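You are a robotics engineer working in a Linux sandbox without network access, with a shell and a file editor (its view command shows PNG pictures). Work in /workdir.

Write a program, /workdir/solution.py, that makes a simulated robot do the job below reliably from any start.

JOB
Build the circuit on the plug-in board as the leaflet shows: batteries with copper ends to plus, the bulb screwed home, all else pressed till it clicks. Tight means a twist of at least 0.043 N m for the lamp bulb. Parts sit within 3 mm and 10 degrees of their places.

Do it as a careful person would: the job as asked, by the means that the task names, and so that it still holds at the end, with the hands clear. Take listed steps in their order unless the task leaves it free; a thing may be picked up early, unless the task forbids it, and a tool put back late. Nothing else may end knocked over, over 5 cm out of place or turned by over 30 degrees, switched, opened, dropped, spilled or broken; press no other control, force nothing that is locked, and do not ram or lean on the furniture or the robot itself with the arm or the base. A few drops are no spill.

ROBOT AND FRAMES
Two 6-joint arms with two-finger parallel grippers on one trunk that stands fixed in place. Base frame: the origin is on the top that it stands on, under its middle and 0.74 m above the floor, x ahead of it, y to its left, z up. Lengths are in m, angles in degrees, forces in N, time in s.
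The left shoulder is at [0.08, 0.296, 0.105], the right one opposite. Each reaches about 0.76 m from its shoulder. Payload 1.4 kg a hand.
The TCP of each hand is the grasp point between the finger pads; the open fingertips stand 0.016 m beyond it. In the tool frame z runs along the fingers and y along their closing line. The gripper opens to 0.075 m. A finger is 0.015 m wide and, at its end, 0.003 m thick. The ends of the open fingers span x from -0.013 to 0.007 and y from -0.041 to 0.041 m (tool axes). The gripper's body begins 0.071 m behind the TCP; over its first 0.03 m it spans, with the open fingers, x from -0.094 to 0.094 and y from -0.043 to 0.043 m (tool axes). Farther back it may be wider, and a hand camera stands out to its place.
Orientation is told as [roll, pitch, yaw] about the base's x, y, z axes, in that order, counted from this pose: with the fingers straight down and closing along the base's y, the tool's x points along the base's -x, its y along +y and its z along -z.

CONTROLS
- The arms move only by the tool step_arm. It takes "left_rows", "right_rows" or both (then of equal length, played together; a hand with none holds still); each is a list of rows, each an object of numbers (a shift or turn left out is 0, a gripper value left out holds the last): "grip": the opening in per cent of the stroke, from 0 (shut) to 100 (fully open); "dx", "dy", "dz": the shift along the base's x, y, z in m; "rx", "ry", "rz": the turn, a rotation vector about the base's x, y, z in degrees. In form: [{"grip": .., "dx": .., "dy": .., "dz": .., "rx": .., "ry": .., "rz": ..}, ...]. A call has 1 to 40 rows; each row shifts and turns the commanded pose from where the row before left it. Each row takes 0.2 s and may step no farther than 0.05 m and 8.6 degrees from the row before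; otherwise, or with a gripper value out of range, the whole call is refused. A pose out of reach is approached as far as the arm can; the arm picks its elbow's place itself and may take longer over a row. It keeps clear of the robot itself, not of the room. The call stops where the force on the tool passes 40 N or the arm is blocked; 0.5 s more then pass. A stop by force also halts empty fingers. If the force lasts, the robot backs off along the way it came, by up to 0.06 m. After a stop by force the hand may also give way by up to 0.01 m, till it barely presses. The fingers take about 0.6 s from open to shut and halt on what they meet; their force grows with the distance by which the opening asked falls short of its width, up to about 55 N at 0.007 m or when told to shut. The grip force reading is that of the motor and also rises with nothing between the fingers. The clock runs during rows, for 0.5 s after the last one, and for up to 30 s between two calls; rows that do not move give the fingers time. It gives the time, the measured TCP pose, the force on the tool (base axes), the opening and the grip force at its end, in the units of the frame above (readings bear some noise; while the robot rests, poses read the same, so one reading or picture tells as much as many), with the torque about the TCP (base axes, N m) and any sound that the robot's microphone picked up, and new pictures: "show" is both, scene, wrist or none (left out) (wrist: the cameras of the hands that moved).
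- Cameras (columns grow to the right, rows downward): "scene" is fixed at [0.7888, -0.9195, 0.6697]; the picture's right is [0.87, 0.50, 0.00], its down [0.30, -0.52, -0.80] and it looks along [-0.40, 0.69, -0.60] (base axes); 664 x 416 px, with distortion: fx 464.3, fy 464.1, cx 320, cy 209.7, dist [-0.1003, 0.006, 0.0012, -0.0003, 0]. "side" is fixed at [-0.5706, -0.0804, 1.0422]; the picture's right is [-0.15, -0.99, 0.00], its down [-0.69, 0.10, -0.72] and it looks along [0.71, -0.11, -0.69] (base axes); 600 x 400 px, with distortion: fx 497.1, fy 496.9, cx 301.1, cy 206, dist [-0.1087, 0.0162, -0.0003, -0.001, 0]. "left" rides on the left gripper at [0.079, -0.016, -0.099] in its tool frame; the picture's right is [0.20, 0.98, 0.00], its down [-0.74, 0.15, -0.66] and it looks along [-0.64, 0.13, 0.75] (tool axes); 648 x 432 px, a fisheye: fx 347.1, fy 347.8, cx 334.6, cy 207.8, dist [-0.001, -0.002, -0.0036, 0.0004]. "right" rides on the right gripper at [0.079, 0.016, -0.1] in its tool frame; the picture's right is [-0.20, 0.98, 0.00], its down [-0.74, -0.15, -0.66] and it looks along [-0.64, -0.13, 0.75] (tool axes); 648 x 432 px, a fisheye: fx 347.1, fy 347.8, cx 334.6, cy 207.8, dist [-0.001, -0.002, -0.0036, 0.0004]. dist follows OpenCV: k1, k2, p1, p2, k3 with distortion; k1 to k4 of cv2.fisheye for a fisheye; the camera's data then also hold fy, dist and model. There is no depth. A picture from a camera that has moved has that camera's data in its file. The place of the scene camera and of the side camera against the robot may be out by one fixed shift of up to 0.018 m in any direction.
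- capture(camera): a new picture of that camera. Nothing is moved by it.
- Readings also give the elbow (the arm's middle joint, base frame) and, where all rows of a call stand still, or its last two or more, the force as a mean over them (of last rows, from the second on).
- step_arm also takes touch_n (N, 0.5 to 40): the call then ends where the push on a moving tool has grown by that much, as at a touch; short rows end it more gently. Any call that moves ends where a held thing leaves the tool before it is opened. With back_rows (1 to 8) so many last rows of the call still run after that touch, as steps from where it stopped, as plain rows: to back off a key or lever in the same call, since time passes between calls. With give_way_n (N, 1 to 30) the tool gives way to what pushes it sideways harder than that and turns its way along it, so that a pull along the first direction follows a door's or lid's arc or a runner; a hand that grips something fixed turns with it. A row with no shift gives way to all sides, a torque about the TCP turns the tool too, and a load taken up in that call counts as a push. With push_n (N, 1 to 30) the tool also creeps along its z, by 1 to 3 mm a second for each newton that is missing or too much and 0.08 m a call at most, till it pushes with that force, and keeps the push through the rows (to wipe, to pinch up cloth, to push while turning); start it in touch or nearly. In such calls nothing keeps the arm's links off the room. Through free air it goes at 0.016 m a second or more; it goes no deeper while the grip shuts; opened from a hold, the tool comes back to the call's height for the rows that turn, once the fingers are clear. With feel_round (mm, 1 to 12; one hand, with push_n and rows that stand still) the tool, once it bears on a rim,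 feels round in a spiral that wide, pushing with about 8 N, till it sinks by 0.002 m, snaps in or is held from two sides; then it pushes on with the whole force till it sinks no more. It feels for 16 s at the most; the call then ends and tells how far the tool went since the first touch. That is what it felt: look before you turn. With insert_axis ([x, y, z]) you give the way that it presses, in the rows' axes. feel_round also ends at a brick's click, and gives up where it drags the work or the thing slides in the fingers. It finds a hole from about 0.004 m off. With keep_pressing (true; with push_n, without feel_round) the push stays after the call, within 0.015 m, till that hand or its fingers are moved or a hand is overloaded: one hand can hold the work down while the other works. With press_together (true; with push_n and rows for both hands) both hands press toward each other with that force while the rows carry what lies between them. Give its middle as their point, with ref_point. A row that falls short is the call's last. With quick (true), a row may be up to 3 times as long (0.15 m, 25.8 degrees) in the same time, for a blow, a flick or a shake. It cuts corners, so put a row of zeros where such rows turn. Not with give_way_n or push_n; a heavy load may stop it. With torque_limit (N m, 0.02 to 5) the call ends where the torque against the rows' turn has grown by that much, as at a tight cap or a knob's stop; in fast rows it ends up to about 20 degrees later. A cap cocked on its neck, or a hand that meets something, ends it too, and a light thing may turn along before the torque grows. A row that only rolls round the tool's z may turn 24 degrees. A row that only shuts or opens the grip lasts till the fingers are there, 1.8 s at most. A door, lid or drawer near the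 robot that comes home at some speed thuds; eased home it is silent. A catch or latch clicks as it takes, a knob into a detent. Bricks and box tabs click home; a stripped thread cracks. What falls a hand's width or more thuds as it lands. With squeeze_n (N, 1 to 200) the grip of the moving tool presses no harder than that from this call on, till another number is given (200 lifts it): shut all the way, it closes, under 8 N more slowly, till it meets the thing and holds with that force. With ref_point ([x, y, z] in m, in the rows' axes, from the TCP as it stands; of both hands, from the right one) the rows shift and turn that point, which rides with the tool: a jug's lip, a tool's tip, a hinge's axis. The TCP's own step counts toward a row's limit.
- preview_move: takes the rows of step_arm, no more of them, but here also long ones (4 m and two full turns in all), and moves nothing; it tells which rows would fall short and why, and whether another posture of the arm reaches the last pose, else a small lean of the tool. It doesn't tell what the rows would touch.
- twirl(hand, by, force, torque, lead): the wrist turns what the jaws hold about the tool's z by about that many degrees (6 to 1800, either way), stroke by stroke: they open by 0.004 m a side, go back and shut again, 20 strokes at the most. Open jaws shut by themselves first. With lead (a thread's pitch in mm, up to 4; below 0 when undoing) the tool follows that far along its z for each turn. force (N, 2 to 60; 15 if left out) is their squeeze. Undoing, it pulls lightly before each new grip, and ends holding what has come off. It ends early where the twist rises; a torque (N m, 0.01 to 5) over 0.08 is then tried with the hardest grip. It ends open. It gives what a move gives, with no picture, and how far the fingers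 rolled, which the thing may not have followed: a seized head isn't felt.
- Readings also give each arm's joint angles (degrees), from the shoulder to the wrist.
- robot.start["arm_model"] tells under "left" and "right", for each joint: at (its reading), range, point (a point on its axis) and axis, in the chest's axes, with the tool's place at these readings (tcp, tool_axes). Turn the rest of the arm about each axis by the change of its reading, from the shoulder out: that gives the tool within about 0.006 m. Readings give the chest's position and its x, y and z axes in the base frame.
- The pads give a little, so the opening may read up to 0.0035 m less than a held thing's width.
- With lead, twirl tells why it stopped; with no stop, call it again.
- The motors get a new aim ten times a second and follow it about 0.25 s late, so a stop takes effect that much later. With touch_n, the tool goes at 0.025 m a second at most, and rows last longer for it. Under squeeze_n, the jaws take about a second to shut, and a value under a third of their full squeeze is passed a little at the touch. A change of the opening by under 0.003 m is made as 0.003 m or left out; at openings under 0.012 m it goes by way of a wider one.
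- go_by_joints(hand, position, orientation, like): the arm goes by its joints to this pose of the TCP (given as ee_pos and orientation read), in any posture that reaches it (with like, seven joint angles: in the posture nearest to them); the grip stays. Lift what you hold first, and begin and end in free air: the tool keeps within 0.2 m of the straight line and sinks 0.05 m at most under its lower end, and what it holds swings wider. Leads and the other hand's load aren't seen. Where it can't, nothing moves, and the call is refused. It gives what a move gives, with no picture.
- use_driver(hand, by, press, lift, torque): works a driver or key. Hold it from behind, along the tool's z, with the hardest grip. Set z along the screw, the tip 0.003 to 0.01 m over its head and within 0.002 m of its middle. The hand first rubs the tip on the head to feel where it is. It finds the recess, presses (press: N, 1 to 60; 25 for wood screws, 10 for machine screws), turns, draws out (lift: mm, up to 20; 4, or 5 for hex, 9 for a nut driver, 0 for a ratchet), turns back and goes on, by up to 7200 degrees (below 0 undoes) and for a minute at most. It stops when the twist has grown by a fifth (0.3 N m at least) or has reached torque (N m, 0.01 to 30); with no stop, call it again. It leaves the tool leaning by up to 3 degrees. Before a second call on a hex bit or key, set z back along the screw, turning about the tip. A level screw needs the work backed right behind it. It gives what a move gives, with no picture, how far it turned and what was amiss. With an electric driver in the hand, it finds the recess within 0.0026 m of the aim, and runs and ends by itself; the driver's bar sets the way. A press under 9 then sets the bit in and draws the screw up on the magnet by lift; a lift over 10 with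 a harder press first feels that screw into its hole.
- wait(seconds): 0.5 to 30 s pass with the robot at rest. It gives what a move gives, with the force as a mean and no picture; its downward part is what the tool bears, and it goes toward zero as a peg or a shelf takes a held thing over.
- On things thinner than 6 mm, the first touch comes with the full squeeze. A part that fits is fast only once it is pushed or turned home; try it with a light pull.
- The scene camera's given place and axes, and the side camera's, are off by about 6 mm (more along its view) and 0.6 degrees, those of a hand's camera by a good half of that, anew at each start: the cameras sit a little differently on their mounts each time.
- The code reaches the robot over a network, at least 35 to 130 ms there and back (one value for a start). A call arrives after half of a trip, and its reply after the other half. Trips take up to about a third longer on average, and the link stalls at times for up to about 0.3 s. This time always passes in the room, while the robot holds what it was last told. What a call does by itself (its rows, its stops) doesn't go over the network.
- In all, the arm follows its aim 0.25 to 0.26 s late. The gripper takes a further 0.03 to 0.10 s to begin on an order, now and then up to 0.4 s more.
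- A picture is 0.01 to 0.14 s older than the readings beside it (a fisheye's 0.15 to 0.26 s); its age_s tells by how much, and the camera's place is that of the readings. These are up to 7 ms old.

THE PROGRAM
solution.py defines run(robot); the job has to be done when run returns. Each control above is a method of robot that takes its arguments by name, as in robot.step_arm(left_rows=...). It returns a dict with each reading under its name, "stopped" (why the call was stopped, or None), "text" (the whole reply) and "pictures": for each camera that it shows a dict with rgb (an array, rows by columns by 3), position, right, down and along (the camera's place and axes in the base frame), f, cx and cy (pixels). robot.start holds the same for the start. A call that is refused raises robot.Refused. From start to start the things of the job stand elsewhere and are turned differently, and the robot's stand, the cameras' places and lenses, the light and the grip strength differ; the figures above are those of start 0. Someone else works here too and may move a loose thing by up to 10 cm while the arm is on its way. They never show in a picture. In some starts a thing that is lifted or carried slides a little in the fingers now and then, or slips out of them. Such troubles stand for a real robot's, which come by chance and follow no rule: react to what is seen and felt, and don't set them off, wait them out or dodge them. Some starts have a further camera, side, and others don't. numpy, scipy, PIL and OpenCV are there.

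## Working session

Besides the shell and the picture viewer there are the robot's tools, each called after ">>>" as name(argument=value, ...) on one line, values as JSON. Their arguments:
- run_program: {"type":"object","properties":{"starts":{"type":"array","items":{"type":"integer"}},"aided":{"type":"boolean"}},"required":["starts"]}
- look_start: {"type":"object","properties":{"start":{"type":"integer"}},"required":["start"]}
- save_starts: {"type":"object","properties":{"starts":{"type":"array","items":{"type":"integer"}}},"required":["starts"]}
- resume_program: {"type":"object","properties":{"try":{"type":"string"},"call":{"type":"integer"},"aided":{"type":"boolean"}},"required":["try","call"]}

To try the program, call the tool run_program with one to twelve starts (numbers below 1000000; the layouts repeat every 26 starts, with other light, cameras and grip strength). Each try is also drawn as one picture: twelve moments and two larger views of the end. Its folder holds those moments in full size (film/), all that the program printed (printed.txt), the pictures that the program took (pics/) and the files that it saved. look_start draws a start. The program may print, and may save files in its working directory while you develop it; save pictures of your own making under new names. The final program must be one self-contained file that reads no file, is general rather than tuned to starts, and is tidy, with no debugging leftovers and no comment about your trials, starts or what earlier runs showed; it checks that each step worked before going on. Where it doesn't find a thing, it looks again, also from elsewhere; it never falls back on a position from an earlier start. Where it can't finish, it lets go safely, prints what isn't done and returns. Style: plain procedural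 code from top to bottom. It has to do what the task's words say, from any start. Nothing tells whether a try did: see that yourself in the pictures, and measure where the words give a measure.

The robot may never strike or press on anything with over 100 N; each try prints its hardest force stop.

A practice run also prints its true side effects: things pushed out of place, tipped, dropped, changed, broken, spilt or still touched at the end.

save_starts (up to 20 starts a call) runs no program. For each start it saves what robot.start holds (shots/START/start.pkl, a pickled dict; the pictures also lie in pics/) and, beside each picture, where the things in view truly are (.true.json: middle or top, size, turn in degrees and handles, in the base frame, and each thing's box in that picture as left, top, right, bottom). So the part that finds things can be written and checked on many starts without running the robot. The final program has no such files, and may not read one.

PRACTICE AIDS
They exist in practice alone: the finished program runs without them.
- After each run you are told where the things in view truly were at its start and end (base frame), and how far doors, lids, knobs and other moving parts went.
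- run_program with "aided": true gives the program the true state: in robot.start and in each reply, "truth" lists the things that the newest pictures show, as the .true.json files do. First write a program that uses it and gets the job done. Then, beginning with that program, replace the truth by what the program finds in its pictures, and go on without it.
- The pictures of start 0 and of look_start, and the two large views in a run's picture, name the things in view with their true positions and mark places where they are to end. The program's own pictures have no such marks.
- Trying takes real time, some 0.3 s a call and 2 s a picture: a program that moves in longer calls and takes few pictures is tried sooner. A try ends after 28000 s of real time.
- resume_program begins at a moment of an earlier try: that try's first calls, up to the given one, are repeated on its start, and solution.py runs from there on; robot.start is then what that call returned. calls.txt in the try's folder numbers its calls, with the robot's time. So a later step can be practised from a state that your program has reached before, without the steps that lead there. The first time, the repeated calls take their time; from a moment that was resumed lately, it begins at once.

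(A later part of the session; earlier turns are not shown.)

```bash
cd /workdir && cp -r dev dev_bak_ctx11a && ls dev && wc -l dev/p*.py
```

```text
__pycache__
ba.py
build.sh
build2.sh
cal6.py
cam.py
drop.py
drop.txt
dv.py
e1.py
e10.py
e11.py
e12.py
e2.py
e3.py
e4.py
e5.py
e6.py
e7.py
e8.py
e9.py
ebase.py
ed.py
em.py
kin.py
nn.sh
p1_geometry.py
p2_shapes.py
p3_vision.py
p4_finding.py
p5_moving.py
p6_looking.py
p7_gripping.py
p8_handling.py
p9a_strays.py
p9b_room.py
p9c_job.py
resume.py
resume.txt
t1.py
t10.py
t11.py
t12.py
t13.py
t14.py
t15.py
t16.py
t17.py
t18.py
t19.py
t2.py
t20.py
t21.py
t22.py
t23.py
t24.py
t25.py
t26.py
t27.py
t28.py
t29.py
t3.py
t30.py
t31.py
t32.py
t33.py
t34.py
t35.py
t36.py
t37.py
t38.py
t39.py
t4.py
t40.py
t41.py
t42.py
t43.py
t44.py
t45.py
t46.py
t47.py
t48.py
t49.py
t5.py
t50.py
t51.py
t52.py
t53.py
t54.py
t55.py
t56.py
t57.py
t58.py
t59.py
t6.py
t60.py
t7.py
t8.py
t9.py
tail.py
v.py
wraps.py
x_base.py
x_two.py
  136 dev/p1_geometry.py
  121 dev/p2_shapes.py
  206 dev/p3_vision.py
  120 dev/p4_finding.py
  293 dev/p5_moving.py
  304 dev/p6_looking.py
  113 dev/p7_gripping.py
  235 dev/p8_handling.py
  155 dev/p9a_strays.py
   73 dev/p9b_room.py
  129 dev/p9c_job.py
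 1885 total
```

```bash
cd /workdir/dev && cat nn.sh build.sh && ls /workdir/ && ls /workdir/runs 2>/dev/null | tail -20
```

```text
#!/bin/bash
# nn.sh run [from pattern]
cd /workdir/runs/$1* ; sed -n "/${2:-.}/,\$p" notes.txt | sed "s/the force on the tool changed by as much as was asked; the commanded pose now lies on the row's line, as far along as the tool got/TOUCH/g; s/  */ /g; s/\[ /[/g" | cut -c1-${3:-190}
#!/bin/bash
# build.sh final | dev | <experiment file>
cd /workdir/dev
case $1 in
 final) cat p[0-9]*_*.py > ../solution.py;;
 dev) cat p[0-9]*_*.py tail.py > ../solution.py;;
 *) cat p[0-9]*_*.py $1 tail.py > ../solution.py;;
esac
python -m py_compile ../solution.py && wc -l ../solution.py
__pycache__
dev
dev_bak_ctx10a
dev_bak_ctx11a
dev_bak_ctx7
dev_bak_ctx8a
dev_bak_ctx9a
pics
runs
shots
solution.py
start0
v
026_start213
026_start219
026_start227
026_start230
026_start232
027_start232
028_start232
029_start314
029_start317
030_start317
031_start317
032_start336
032_start340
032_start342
032_start357
032_start360
033_start357
033_start362
033_start368
033_start386
```

```bash
cd /workdir/dev && cat p5_moving.py p6_looking.py
```

```text
# ---------------------------------------------------------------- what is known of the robot and the table

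# Doubts about an arm: joint offsets (deg), lean of its foot (rad), camera mount (m, rad), sag (deg per m of lever).
ARM_DOUBT = np.r_[1, 2, 2, 2, 3, 3, 0.02, 0.02, spread(3, 3, 3, 0.4, 0.4, 0.4), 2, 2, 4, 4]
MAST = [rod(110, 0, 110, "hand"), rod(60, 0, 900, "hand")]
OTHER_ARM = [box(100, 110, -110, 310, "hand")], [box(350, 100, -40, 110, "hand", x=125)], [box(200, 140, -250, 20, "hand")]


def new_thing(job, kind, pose, base=None):
    """A thing whose pose is counted from its base, which is another thing, an arm's tool or None for the table."""
    job.things.append(SimpleNamespace(kind=kind, pose=pose, base=base, origin=(pose, base), sure=False, seated=False,
                                      home=False, presses=0, failed=[], due=None))
    return job.things[-1]


def forget(job, thing):
    job.things = [other for other in job.things if other is not thing]


def lose(job, part, reason):
    """Notes that a part has to be looked for, and gives the trouble to raise."""
    put(part, place(part), None)
    part.seated = part.home = False
    forget(job, part)
    job.lost.append(part)
    return Trouble(f"the {part.kind} {reason}")


def place(thing):
    return thing.pose if thing.base is None else place(thing.base) @ thing.pose


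def put(thing, pose, base):
    thing.pose, thing.base = pose if base is None else inverse(place(base)) @ pose, base


def family(job, thing):
    return [thing] + [member for child in job.things if child.base is thing for member in family(job, child)]


def group(job, thing):
    """A thing and all that it carries, as (offset, shape)."""
    return [(inverse(place(thing)) @ place(member), SHAPES[member.kind]) for member in family(job, thing)]


def scene(job, without=()):
    return [(place(thing), SHAPES[thing.kind]) for thing in job.things if not any(thing is other for other in without)]


def corners_of(kind, pose):
    return carry(pose, np.vstack([part.corners for part in SHAPES[kind]]))


def overlaps(job, kind, pose, without=()):
    """Tells whether a thing at this pose would have its middle in a known thing."""
    middle = np.array([carry(pose, SHAPES[kind][0].middle)])
    solids = [(at, shape) for at, shape in scene(job, without) if shape is not SHAPES["leaflet"]]
    return bool(solids) and distances(faces_of(solids), middle)[0] < (0.025 if kind in SEATS else 0.002)


def held(job, arm):
    return [thing for thing in job.things if thing.base is arm]


def read_tool(reading, hand):
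    pose = shift(*reading[hand + "_ee_pos"])
    pose[:3, :3] = Rotation.from_euler("xyz", reading[hand + "_orientation"], degrees=True).as_matrix()
    return pose @ FINGERS_DOWN


def foot_lean(hand, errors):
    return shift(*arm_foot(hand)) @ from_vector([0, 0, 0, errors[6], errors[7], 0]) @ shift(*-arm_foot(hand))


def joint_errors(hand, q, errors):
    """By how much the joints truly stand off their readings."""
    *joints, tool = arm_frames(hand, q)
    weight = carry(tool, (-0.03, 0, -0.1))
    axes = [joint[:3, 1] for joint in joints[:3]] + [joints[3][:3, 2] * SIDE[hand]]
    levers = [axis[1] * (weight - joint[:3, 3])[0] - axis[0] * (weight - joint[:3, 3])[1]
              for axis, joint in zip(axes, joints)]
    return errors[:6] + np.r_[0, errors[14:] * levers, 0]


def true_tool(hand, q, errors):
    return foot_lean(hand, errors) @ tool_pose(hand, q + joint_errors(hand, q, errors))


def posture(arm, pose, margin=3.0):
    """The joint readings at which the tool truly has this pose; None if it is out of reach."""
    q = joint_angles(arm.hand, inverse(foot_lean(arm.hand, arm.errors)) @ pose)
    if q is None:
        return None
    q = q - joint_errors(arm.hand, q - arm.errors[:6], arm.errors)
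    return q if (q > JOINT_LOW + margin).all() and (q < JOINT_HIGH - margin).all() and q[2] > 26 + margin else None


def take_reading(job, reading):
    for arm in job.arms.values():
        arm.read = read_tool(reading, arm.hand)
        arm.q = joint_angles(arm.hand, arm.read)
        if arm.q is None:
            arm.q = np.delete(reading[arm.hand + "_joint angles"], 2)
        arm.pose, arm.gap = true_tool(arm.hand, arm.q, arm.errors), reading[arm.hand + "_finger_gap"]
    job.reading = reading
    return reading


def new_job(robot):
    job = SimpleNamespace(robot=robot, things=[], lost=[], arms={}, landmarks=0, sounds="",
                          cameras={name: given_pose(picture) for name, picture in robot.start["pictures"].items()
                                   if name not in SIDE})
    for hand in SIDE:
        mount = inverse(read_tool(robot.start, hand)) @ given_pose(robot.start["pictures"][hand])
        job.arms[hand] = SimpleNamespace(hand=hand, base=None, errors=np.zeros(len(ARM_DOUBT)), mount=mount,
                                         gains=None, sightings=[])
    take_reading(job, robot.start)
    for arm in job.arms.values():
        arm.aim = arm.q
    return job


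# ---------------------------------------------------------------- keeping clear

def line_of(start, end, count, radius):
    return np.c_[np.linspace(start, end, count), np.full(count, radius)]


# Balls (x, y, z, radius) that cover one finger, and the rest of the hand, in the tool's frame.
FINGER_BALLS = np.vstack([line_of((5, 1, 14.5), (5, 3, -10), 8, 1.5), line_of((-3, 1, 14.5), (-19, 3, -10), 8, 1.5),
                          line_of((0, 2, 4), (-6, 4, -10), 4, 2.5), line_of((3, 5, -15), (0, 17, -51), 7, 5),
                          line_of((-19, 5, -15), (-41, 17, -51), 7, 5), line_of((-4, 15, -64), (-84, 15, -64), 6, 13)]) / 1000
FINGERTIPS = np.flatnonzero(np.tile(FINGER_BALLS[:, 2], 2) > 0)
HAND_BALLS = np.vstack([line_of((-44, -45, -92), (-44, 45, -92), 4, 26), line_of((-44, 0, -112), (-44, 0, -166), 3, 42),
                        line_of((0, 0, -115), (70, 0, -105), 5, 12), line_of((80, -14, -103), (80, 14, -103), 2, 14)]) / 1000


def balls(arm, q, gap, load=()):
    """Centres and radii of balls that cover the hand, its load of (offset, shape) and the forearm."""
    _, elbow, forearm, wrist, tool = (foot_lean(arm.hand, arm.errors) @ frame
                                      for frame in arm_frames(arm.hand, q + arm.errors[:6]))
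    finger = FINGER_BALLS + (0, gap / 2, 0, 0)
    hand = np.vstack([finger, finger * (1, -1, 1, 1), HAND_BALLS] +
                     [np.c_[carry(offset, part.corners[::4]), np.zeros(len(part.corners[::4]))]
                      for offset, shape in load for part in shape])
    hand[:, :3] = carry(tool, hand[:, :3])
    return hand, np.vstack([line_of(elbow[:3, 3], forearm[:3, 3], 5, 0.06), [*wrist[:3, 3], 0.055]]), elbow[:3, 3]


def faces_of(solids):
    """The faces of a list of (pose, shape), and the index of the first face of each solid."""
    planes = [part.planes @ inverse(pose) for pose, shape in solids for part in shape if not part.printed]
    return np.vstack(planes), np.cumsum([0] + [len(faces) for faces in planes[:-1]])


def obstacles(job, arm, without=()):
    """The faces of all that this arm must not touch."""
    other = job.arms["left" if arm.hand == "right" else "right"]
    solids = scene(job, [*without, *held(job, arm)]) + [(np.eye(4), MAST)]
    shoulder, elbow, *_ = arm_frames(other.hand, other.q)
    return faces_of([*solids, *zip((shoulder, elbow, other.pose), OTHER_ARM)])


def distances(walls, points):
    planes, firsts = walls
    return np.maximum.reduceat(points @ planes[:, :3].T + planes[:, 3], firsts, axis=1).min(1)


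def rooms(walls, arm, q, gap, load=(), grace=0.0):
    """The room round the whole arm, and round the hand's body alone; the fingertips are given some grace."""
    hand, forearm, elbow = balls(arm, q, gap, load)
    hand[FINGERTIPS, 3] -= grace
    both, foot = np.vstack([hand, forearm]), arm_foot(arm.hand)
    room = np.minimum(distances(walls, both[:, :3]), both[:, 2]) - both[:, 3]
    own = np.vstack([np.linspace(foot * (1, 1, 0), foot, 4), np.linspace(foot, elbow, 8)])
    to_itself = min((np.linalg.norm(hand[:, None, :3] - own, axis=2).min(1) - hand[:, 3]).min() - 0.035,
                    np.linalg.norm(forearm[-1, :3] - foot) - 0.162,
                    (forearm[-1, :3] - foot) @ turn("z", -SIDE[arm.hand] * q[0])[:3, 0] - 0.04)
    return min(room.min(), to_itself), room[2 * len(FINGER_BALLS):][:len(HAND_BALLS)].min()


def clearance(walls, arm, q, gap, load=()):
    return rooms(walls, arm, q, gap, load)[0]


def route(job, arm, goal):
    """Postures by which the arm gets to the goal without coming closer to anything than it has to."""
    walls, load = obstacles(job, arm), [(thing.pose, SHAPES[thing.kind]) for thing in held(job, arm)]
    ends = [(q, clearance(walls, arm, q, arm.gap, load)) for q in (arm.q, goal)]

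    def free(a, b, berth):
        steps = np.linspace(a, b, int(abs(b - a).max() / 2.5) + 3)[1:-1]
        for q in steps[np.argsort(abs(np.linspace(-1, 1, len(steps))))]:
            wanted = min(berth, *(room - 0.002 + 0.0006 * abs(q - end).max() for end, room in ends))
            if clearance(walls, arm, q, arm.gap, load) < wanted:
                return False
        return True

    def raised(q, lift, fold):
        return np.clip(q - np.array([0, lift + fold, -1.3 * fold, 0.3 * fold, 0, 0]), JOINT_LOW + 4, JOINT_HIGH - 4)

    choices = [[]]
    for lift, fold in ((5, 0), (10, 0), (5, 10), (18, 0), (10, 20), (30, 0), (20, 35), (45, 10)):
        choices += [[raised((arm.q + goal) / 2, lift, fold)], [raised(arm.q, lift, fold), raised(goal, lift, fold)]]
    high = [np.r_[q[0], -25, 115, 60, 90, q[5]] for q in (arm.q, goal)]
    choices += [high, [raised(arm.q, 15, 5), *high, raised(goal, 15, 5)]]
    random = np.random.default_rng(0)
    for berth in (0.025, 0.014, 0.006):
        for path in ([arm.q, *vias, goal] for vias in choices):
            if all(free(a, b, berth) for a, b in zip(path, path[1:])):
                return path[1:]
        trees = [[arm.q]], [[goal]]
        for _ in range(0 if berth > 0.02 else 250):
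            q = arm.q + random.random() * (goal - arm.q) + random.normal((0, -5, 0, 0, 0, 0), (6, 15, 15, 15, 15, 30))
            q = np.clip(q, np.maximum(JOINT_LOW + 4, (-180, -45, 30, -90, 0, -180)), JOINT_HIGH - 4)
            for tree in trees:
                path = min(tree, key=lambda path: abs(path[-1] - q).max())
                tree += [path + [q]] if free(path[-1], q, berth) else []
            if trees[0][-1][-1] is trees[1][-1][-1]:
                return trees[0][-1][1:] + trees[1][-1][-2::-1]
    return None


# ---------------------------------------------------------------- moving

def rows_between(poses):
    steps = [difference(a, b) for a, b in zip(poses, poses[1:])]
    return [dict(zip(("dx", "dy", "dz", "rx", "ry", "rz"), map(float, np.r_[step[:3], np.degrees(step[3:])])))
            for step in steps]


def play(job, arm, rows, **options):
    """Runs rows, notes what is heard, and tells whether they ran to their end."""
    for first in range(0, len(rows), 40):
        reading = take_reading(job, job.robot.step_arm(**{arm.hand + "_rows": rows[first:first + 40]}, **options))
        job.sounds += str(reading.get("heard") or "")
        if reading["stopped"]:
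            arm.aim = arm.q
        for part in held(job, arm):
            if arm.gap < 0.006 or "left the tool" in str(reading["stopped"]):
                raise lose(job, part, "slipped out")
        if reading["stopped"]:
            return False
    return True


def move(job, arm, *postures, pace=0.012, touching=False, **options):
    """Moves straight in the joints through these postures, by so many m a row; tells whether nothing stopped it.

    The rows start from the arm's aim: where it is when free, which makes up for its lag, or where it would be
    if it weren't touching something.
    """
    poses, start = [tool_pose(arm.hand, arm.aim)], arm.aim
    for goal in postures:
        if goal is None:
            raise Trouble("a place is out of reach")
        for count in range(1, 200):
            leg = [tool_pose(arm.hand, q) for q in np.linspace(start, goal, count + 1)]
            if (np.max([apart(a, b) for a, b in zip(leg, leg[1:])], axis=0) < (pace, 8)).all():
                break
        poses, start = poses + leg[1:], goal
    arrived = play(job, arm, rows_between(poses) + [{}], **options)
    arm.aim = start if arrived and touching else arm.q
    return arrived


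def travel(job, arm, goal):
    """Takes the arm to a posture by a free way."""
    path = None if goal is None else route(job, arm, goal)
    if path is None:
        raise Trouble("there is no free way")
    if not move(job, arm, *path, pace=0.04) or abs(arm.q - goal).max() > 10:
        raise Trouble("the arm was stopped on its way")


def slide(job, arm, pose, **options):
    return move(job, arm, posture(arm, pose, -5.0), **options)


def open_to(job, arm, gap):
    play(job, arm, [{"grip": float(np.clip(100 * gap / STROKE, 0, 100))}])


def raised_posture(arm):
    """The arm drawn up over its foot, where it hides nothing and is in nobody's way."""
    return np.r_[arm.q[0], -15, 45, 80, 90, 0]


def bearing_of(arm, point):
    way = point[:2] - arm_foot(arm.hand)[:2]
    return np.degrees(np.arctan2(way[1], way[0]))


# ---------------------------------------------------------------- looking and calibrating

ROUGH, FAIR, CLOSE = spread(15, 15, 15, 4, 4, 6), spread(8, 8, 4, 1, 1, 4), spread(3, 3, 2, 0.5, 0.5, 2)
BACKLASH = spread(0.7, 0.7, 0.7, 0.2, 0.2, 0.2)


def camera_mount(arm, errors):
    return arm.mount @ from_vector(errors[8:14])


def look(job, arm):
    picture = job.robot.capture(camera=arm.hand)["pictures"][arm.hand]
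    return make_view(picture, arm.pose @ camera_mount(arm, arm.errors), hand_shapes(arm.pose, arm.gap), arm.gains)


def fixed_views(job):
    for name, pose in job.cameras.items():
        yield make_view(job.robot.capture(camera=name)["pictures"][name], pose)


def weights(information, floor):
    return np.linalg.cholesky(np.linalg.inv(4 * np.linalg.inv(information + 1e-2 * np.eye(6)) + np.diag(floor ** 2))).T


def level(pose):
    return shift(pose[0, 3], pose[1, 3]) @ turn("z", heading(pose))


def calibrate(job, arm):
    """Finds the errors of the arm with which all sightings of a landmark agree and lie flat on the table."""
    marks = {mark: level(true_tool(arm.hand, q, arm.errors) @ camera_mount(arm, arm.errors) @ seen)
             for mark, q, seen, _ in arm.sightings}
    size = len(ARM_DOUBT)

    def misses(unknowns):
        errors, moves = unknowns[:size] * ARM_DOUBT, dict(zip(marks, unknowns[size:].reshape(-1, 3)))
        mount = camera_mount(arm, errors)
        out = [unknowns[:size]]
        for mark, q, seen, weight in arm.sightings:
            landmark = marks[mark] @ shift(*moves[mark][:2] / 100) @ turn("z", moves[mark][2])
            out.append(weight @ to_vector(inverse(landmark) @ true_tool(arm.hand, q, errors) @ mount @ seen))
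        return np.concatenate(out)

    start = np.r_[arm.errors / ARM_DOUBT, np.zeros(3 * len(marks))]
    arm.errors = least_squares(misses, start, loss="soft_l1", f_scale=2, max_nfev=12, ftol=1e-4).x[:size] * ARM_DOUBT
    take_reading(job, job.reading)


def learn(job, arm, view, thing, found):
    """Adds a sighting of a thing that stands on the table to the arm's calibration."""
    seen = inverse(view.pose) @ found.pose
    arm.sightings.append((thing.mark, arm.q, seen, weights(found.information, BACKLASH)))
    calibrate(job, arm)
    view.pose, view.hand = arm.pose @ camera_mount(arm, arm.errors), hand_shapes(arm.pose, arm.gap)
    thing.pose = view.pose @ seen


def merit(found):
    return found.share * found.colour * np.sqrt(found.count)


def credible(found):
    return found is not None and found.count > 45 and found.share > 0.45 and found.colour > 0.45


def refit(view, pose, members, doubt, others=(), span=0):
    """Fits a group that is expected within so many pixels of a pose, and judges its colours too."""
    start = aligned(view, pose, members, others, span) if span else pose
    reaches = (16, 10, 6, 4, 3, 2) if doubt[5] > 0.1 and doubt[0] > 0.01 else (7, 5, 3, 2, 2) if view.fisheye else (4, 3, 2)
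    found = fit(view, start, members, doubt, others, reaches)
    found.colour = colour_match(view, found.pose, members, others)
    return found


def detect(view, members, doubt, others=(), near=None, within=0.15, hints=()):
    """The best pose on the table for a group in this picture; None if it isn't there."""
    poses = candidates(view, members, 4, near, within)
    poses += [poses[0] @ turn("z", 180)] + [aligned(view, hint, members, others, 70) for hint in hints]
    found = max((refit(view, pose, members, doubt, others) for pose in poses), key=merit)
    return found if credible(found) else None


def stocked(kind):
    return [(np.eye(4), SHAPES[kind])] + [(shift(x / 1000, y / 1000, z / 1000), SHAPES[part])
                                          for part, x, y, z in SEATS[kind]]


def new_landmark(job, thing):
    """From here on, sightings of this thing aren't compared with the earlier ones."""
    job.landmarks += 1
    thing.mark = job.landmarks


def vantages(job, arm, point, distances=(0.2, 0.25, 0.32, 0.36, 0.41)):
    """Free postures over all low things from which the hand's camera looks at a point, the best first."""
    walls, out = obstacles(job, arm), []
    for distance, tilt, side in product(distances, (0, 12, 25, 33, 40), range(-80, 81, 20)):
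        tool = shift(*point) @ turn("z", bearing_of(arm, point) + side) @ turn("y", -tilt) @ FINGERS_DOWN
        tool = tool @ shift(*-(arm.mount[:3, 3] + distance * np.array([-0.42, 0, 0.91])))
        q = posture(arm, tool, 5.0)
        if q is not None and tool[2, 3] > 0.12 and clearance(walls, arm, q, arm.gap) > 0.02:
            out.append((tilt + abs(side) / 2 + 300 * abs(distance - distances[0]), q))
    return [q for _, q in sorted(out, key=lambda pair: pair[0])]


def views_from(job, arm, postures):
    for q in postures:
        try:
            travel(job, arm, q)
        except Trouble:
            continue
        yield look(job, arm)


def lookouts(arm):
    """Postures close to the arm's foot, from where it points now toward the other arm."""
    poses = [shift(*arm_foot(arm.hand)[:2], 0.15) @ turn("z", -SIDE[arm.hand] * inward) @ shift(0.18) @ turn("y", -8)
             for inward in np.arange(arm.q[0], 60, 30)]
    return [posture(arm, pose @ FINGERS_DOWN) for pose in poses]


def assume_leaflet(job, board):
    """Keeps the arm out of all the room behind the board till the leaflet has been seen."""
    job.things = [thing for thing in job.things if thing.kind != "leaflet"]
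    for x in (-0.06, 0.06):
        new_thing(job, "leaflet", level(board) @ shift(x, 0.21))


def find_board(job, views):
    """Finds the board with the camera of the nearer hand, and gives that arm."""
    guesses = [found.pose for view in views if (found := detect(view, stocked("board"), ON_TABLE))][:1]
    middle = guesses[0][:3, 3] if guesses else np.array([0.3, -0.01, 0])
    for arm in sorted(job.arms.values(), key=lambda arm: np.linalg.norm(middle - arm_foot(arm.hand))):
        postures = lookouts(arm)
        hints = [guess @ turn("z", yaw + off) for guess in guesses for yaw in (0, 180) for off in (-5, 0, 5)]
        if guesses:
            assume_leaflet(job, max(hints[1::3], key=lambda hint: hint[:3, 1] @ (middle - arm_foot(arm.hand))))
            postures = vantages(job, arm, middle, (0.27, 0.22, 0.32))[:3] + postures
        for view in views_from(job, arm, postures):
            found = detect(view, stocked("board"), ROUGH, hints=hints)
            if found and found.count > 400:
                job.board, arm.gains = new_thing(job, "board", found.pose), view.gains
                new_landmark(job, job.board)
                learn(job, arm, view, job.board, found)
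                assume_leaflet(job, job.board.pose)
                return arm
        travel(job, arm, raised_posture(arm))
    raise Trouble("the board can't be found")


def study_board(job, arm):
    """Calibrates the arm with pictures of the board from postures as different as can be; gives these pictures."""
    board, views, chosen = job.board, [], [arm.q]
    choices = np.array([q for x in (-0.07, 0.07) for y in (-0.04, 0.03)
                        for q in vantages(job, arm, carry(board.pose, (x, y, 0.02)), (0.22, 0.3))])
    for _ in range(12):
        novelty = np.linalg.norm((choices[:, None] - np.array(chosen)) * (2, 1, 1, 1, 1, 0.6), axis=2).min(1)
        chosen.append(choices[novelty.argmax()])
    for view in views_from(job, arm, chosen[1:]):
        found = refit(view, board.pose, group(job, board), ROUGH, span=60)
        if credible(found):
            learn(job, arm, view, board, found)
            views.append((view, inverse(board.pose) @ view.pose))
        if len(views) >= 7:
            break
    for view, from_board in views:
        view.hand = [(board.pose @ from_board @ inverse(view.pose) @ pose, shape) for pose, shape in view.hand]
        view.pose = board.pose @ from_board
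    return [view for view, _ in views]


def tie_cameras(job, views):
    """Shifts the fixed cameras so that they see the board where the hand's camera does."""
    for name, view in zip(job.cameras, views):
        found = detect(view, stocked("board"), ON_TABLE, near=job.board.pose[:3, 3], within=0.08)
        if found:
            seen = min((level(found.pose) @ turn("z", yaw) for yaw in (0, 180)), key=lambda pose: apart(pose, job.board.pose)[1])
            job.cameras[name] = view.pose = level(job.board.pose) @ inverse(seen) @ view.pose


def find_leaflet(job, views):
    behind, best = level(job.board.pose) @ shift(y=0.26), []
    for view in views:
        found = detect(view, stocked("leaflet"), FAIR if view.fisheye else ON_TABLE, near=behind[:3, 3], within=0.22)
        if found and apart(found.pose, behind)[1] < 45:
            best.append(found)
    if best:
        job.things = [thing for thing in job.things if thing.kind != "leaflet"]
        new_thing(job, "leaflet", level(max(best, key=merit).pose))


def search_views(job, arm, near=None):
    """Ever more pictures: of a given place, from the fixed cameras, and of all the table within reach."""
    if near is not None:
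        yield from views_from(job, arm, vantages(job, arm, near, (0.3, 0.25, 0.2))[:1])
    travel(job, arm, raised_posture(arm))
    yield from list(fixed_views(job))
    foot, ahead = arm_foot(arm.hand) * (1, 1, 0), bearing_of(arm, job.board.pose[:3, 3])
    points = [foot + carry(turn("z", ahead + side), (radius, 0, 0.02))
              for radius in (0.25, 0.42, 0.6) for side in range(-75, 76, 25)]
    points.sort(key=lambda point: np.linalg.norm(point - (job.board.pose[:3, 3] if near is None else near)))
    for point in points:
        yield from views_from(job, arm, vantages(job, arm, point, (0.3, 0.25, 0.2))[:1])


def find_holders(job, arm, views):
    """Finds the holders, each with its parts in their seats, and makes sure of each from close by."""
    missing = [kind for kind in SEATS if SEATS[kind]]
    for view in chain(views, search_views(job, arm)):
        for kind in list(missing):
            found = detect(view, stocked(kind), FAIR if view.fisheye else ON_TABLE)
            if found and found.share > 0.55 and found.colour > 0.55 and not overlaps(job, kind, found.pose):
                holder = new_thing(job, kind, level(found.pose))
                for (offset, _), (part, *_) in zip(stocked(kind)[1:], SEATS[kind]):
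                    new_thing(job, part, offset, holder)
                if confirm(job, arm, holder):
                    missing.remove(kind)
                    continue
                for thing in family(job, holder):
                    forget(job, thing)
        if not missing:
            return
    raise Trouble(f"the {missing[0]} can't be found")


def survey(job):
    """Finds everything and calibrates the arm that is to work; gives that arm."""
    for arm in job.arms.values():
        move(job, arm, raised_posture(arm), pace=0.04)
    views = list(fixed_views(job))
    arm = find_board(job, views)
    close_views = study_board(job, arm)
    tie_cameras(job, views)
    find_leaflet(job, views + close_views)
    find_holders(job, arm, views + close_views)
    return arm


# ---------------------------------------------------------------- keeping track of things

def root(thing):
    return thing if thing.base is None else root(thing.base)


def plain(found):
    return credible(found) and found.share > 0.65


def follow(job, view, thing):
    """Corrects the pose of the board or a holder from a picture; gives the fit, or None if the thing isn't seen."""
    members, others = group(job, thing), scene(job, family(job, thing))
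    found = refit(view, thing.pose, members, CLOSE, others)
    if not plain(found):
        found = max(found, refit(view, thing.pose, members, FAIR, others, span=40), key=merit)
    if not plain(found):
        moved = detect(view, members, FAIR, others, near=thing.pose[:3, 3])
        if moved and merit(moved) > 1.15 * merit(found) and apart(moved.pose, thing.pose)[1] < 80:
            found = found if overlaps(job, thing.kind, moved.pose, family(job, thing)) else moved
    if not credible(found):
        return None
    thing.pose = found.pose
    return found


def refit_part(job, view, part, frame, doubt, span=0):
    """Fits a part with a doubt that is told in the axes of another frame."""
    offset = inverse(frame) @ place(part)
    found = refit(view, frame, [(offset, SHAPES[part.kind])], doubt, scene(job, [part]), span)
    found.pose = found.pose @ offset
    return found


def confirm(job, arm, thing):
    """Looks at the board or a holder from close by, where it is thought to be; gives the picture if it is there."""
    postures = vantages(job, arm, thing.pose[:3, 3])
    for view in views_from(job, arm, postures[:1] + postures[3:4]):
        found = follow(job, view, thing)
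        if found and not overlaps(job, thing.kind, found.pose, family(job, thing)):
            new_landmark(job, thing)
            learn(job, arm, view, thing, found)
            for other in job.things:
                if other.kind in SEATS and other is not thing and in_picture(view, project(view, other.pose[:3, 3]), 40):
                    found = refit(view, other.pose, group(job, other), FAIR, scene(job, family(job, other)), span=20)
                    other.pose = found.pose if plain(found) else other.pose
            return view
    return None


def inspect(job, arm, thing):
    """Makes sure of where the board or a holder stands, and searches for it if need be; gives a close picture."""
    pose, close = thing.pose, confirm(job, arm, thing)
    for view in () if close else search_views(job, arm, pose[:3, 3]):
        found = detect(view, group(job, thing), FAIR if view.fisheye else ON_TABLE)
        if found and not overlaps(job, thing.kind, found.pose, family(job, thing)):
            thing.pose = level(found.pose)
            if close := confirm(job, arm, thing):
                break
            thing.pose = pose
    if not close:
        raise Trouble(f"the {thing.kind} can't be found")
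    thing.sure = True
    return close
```

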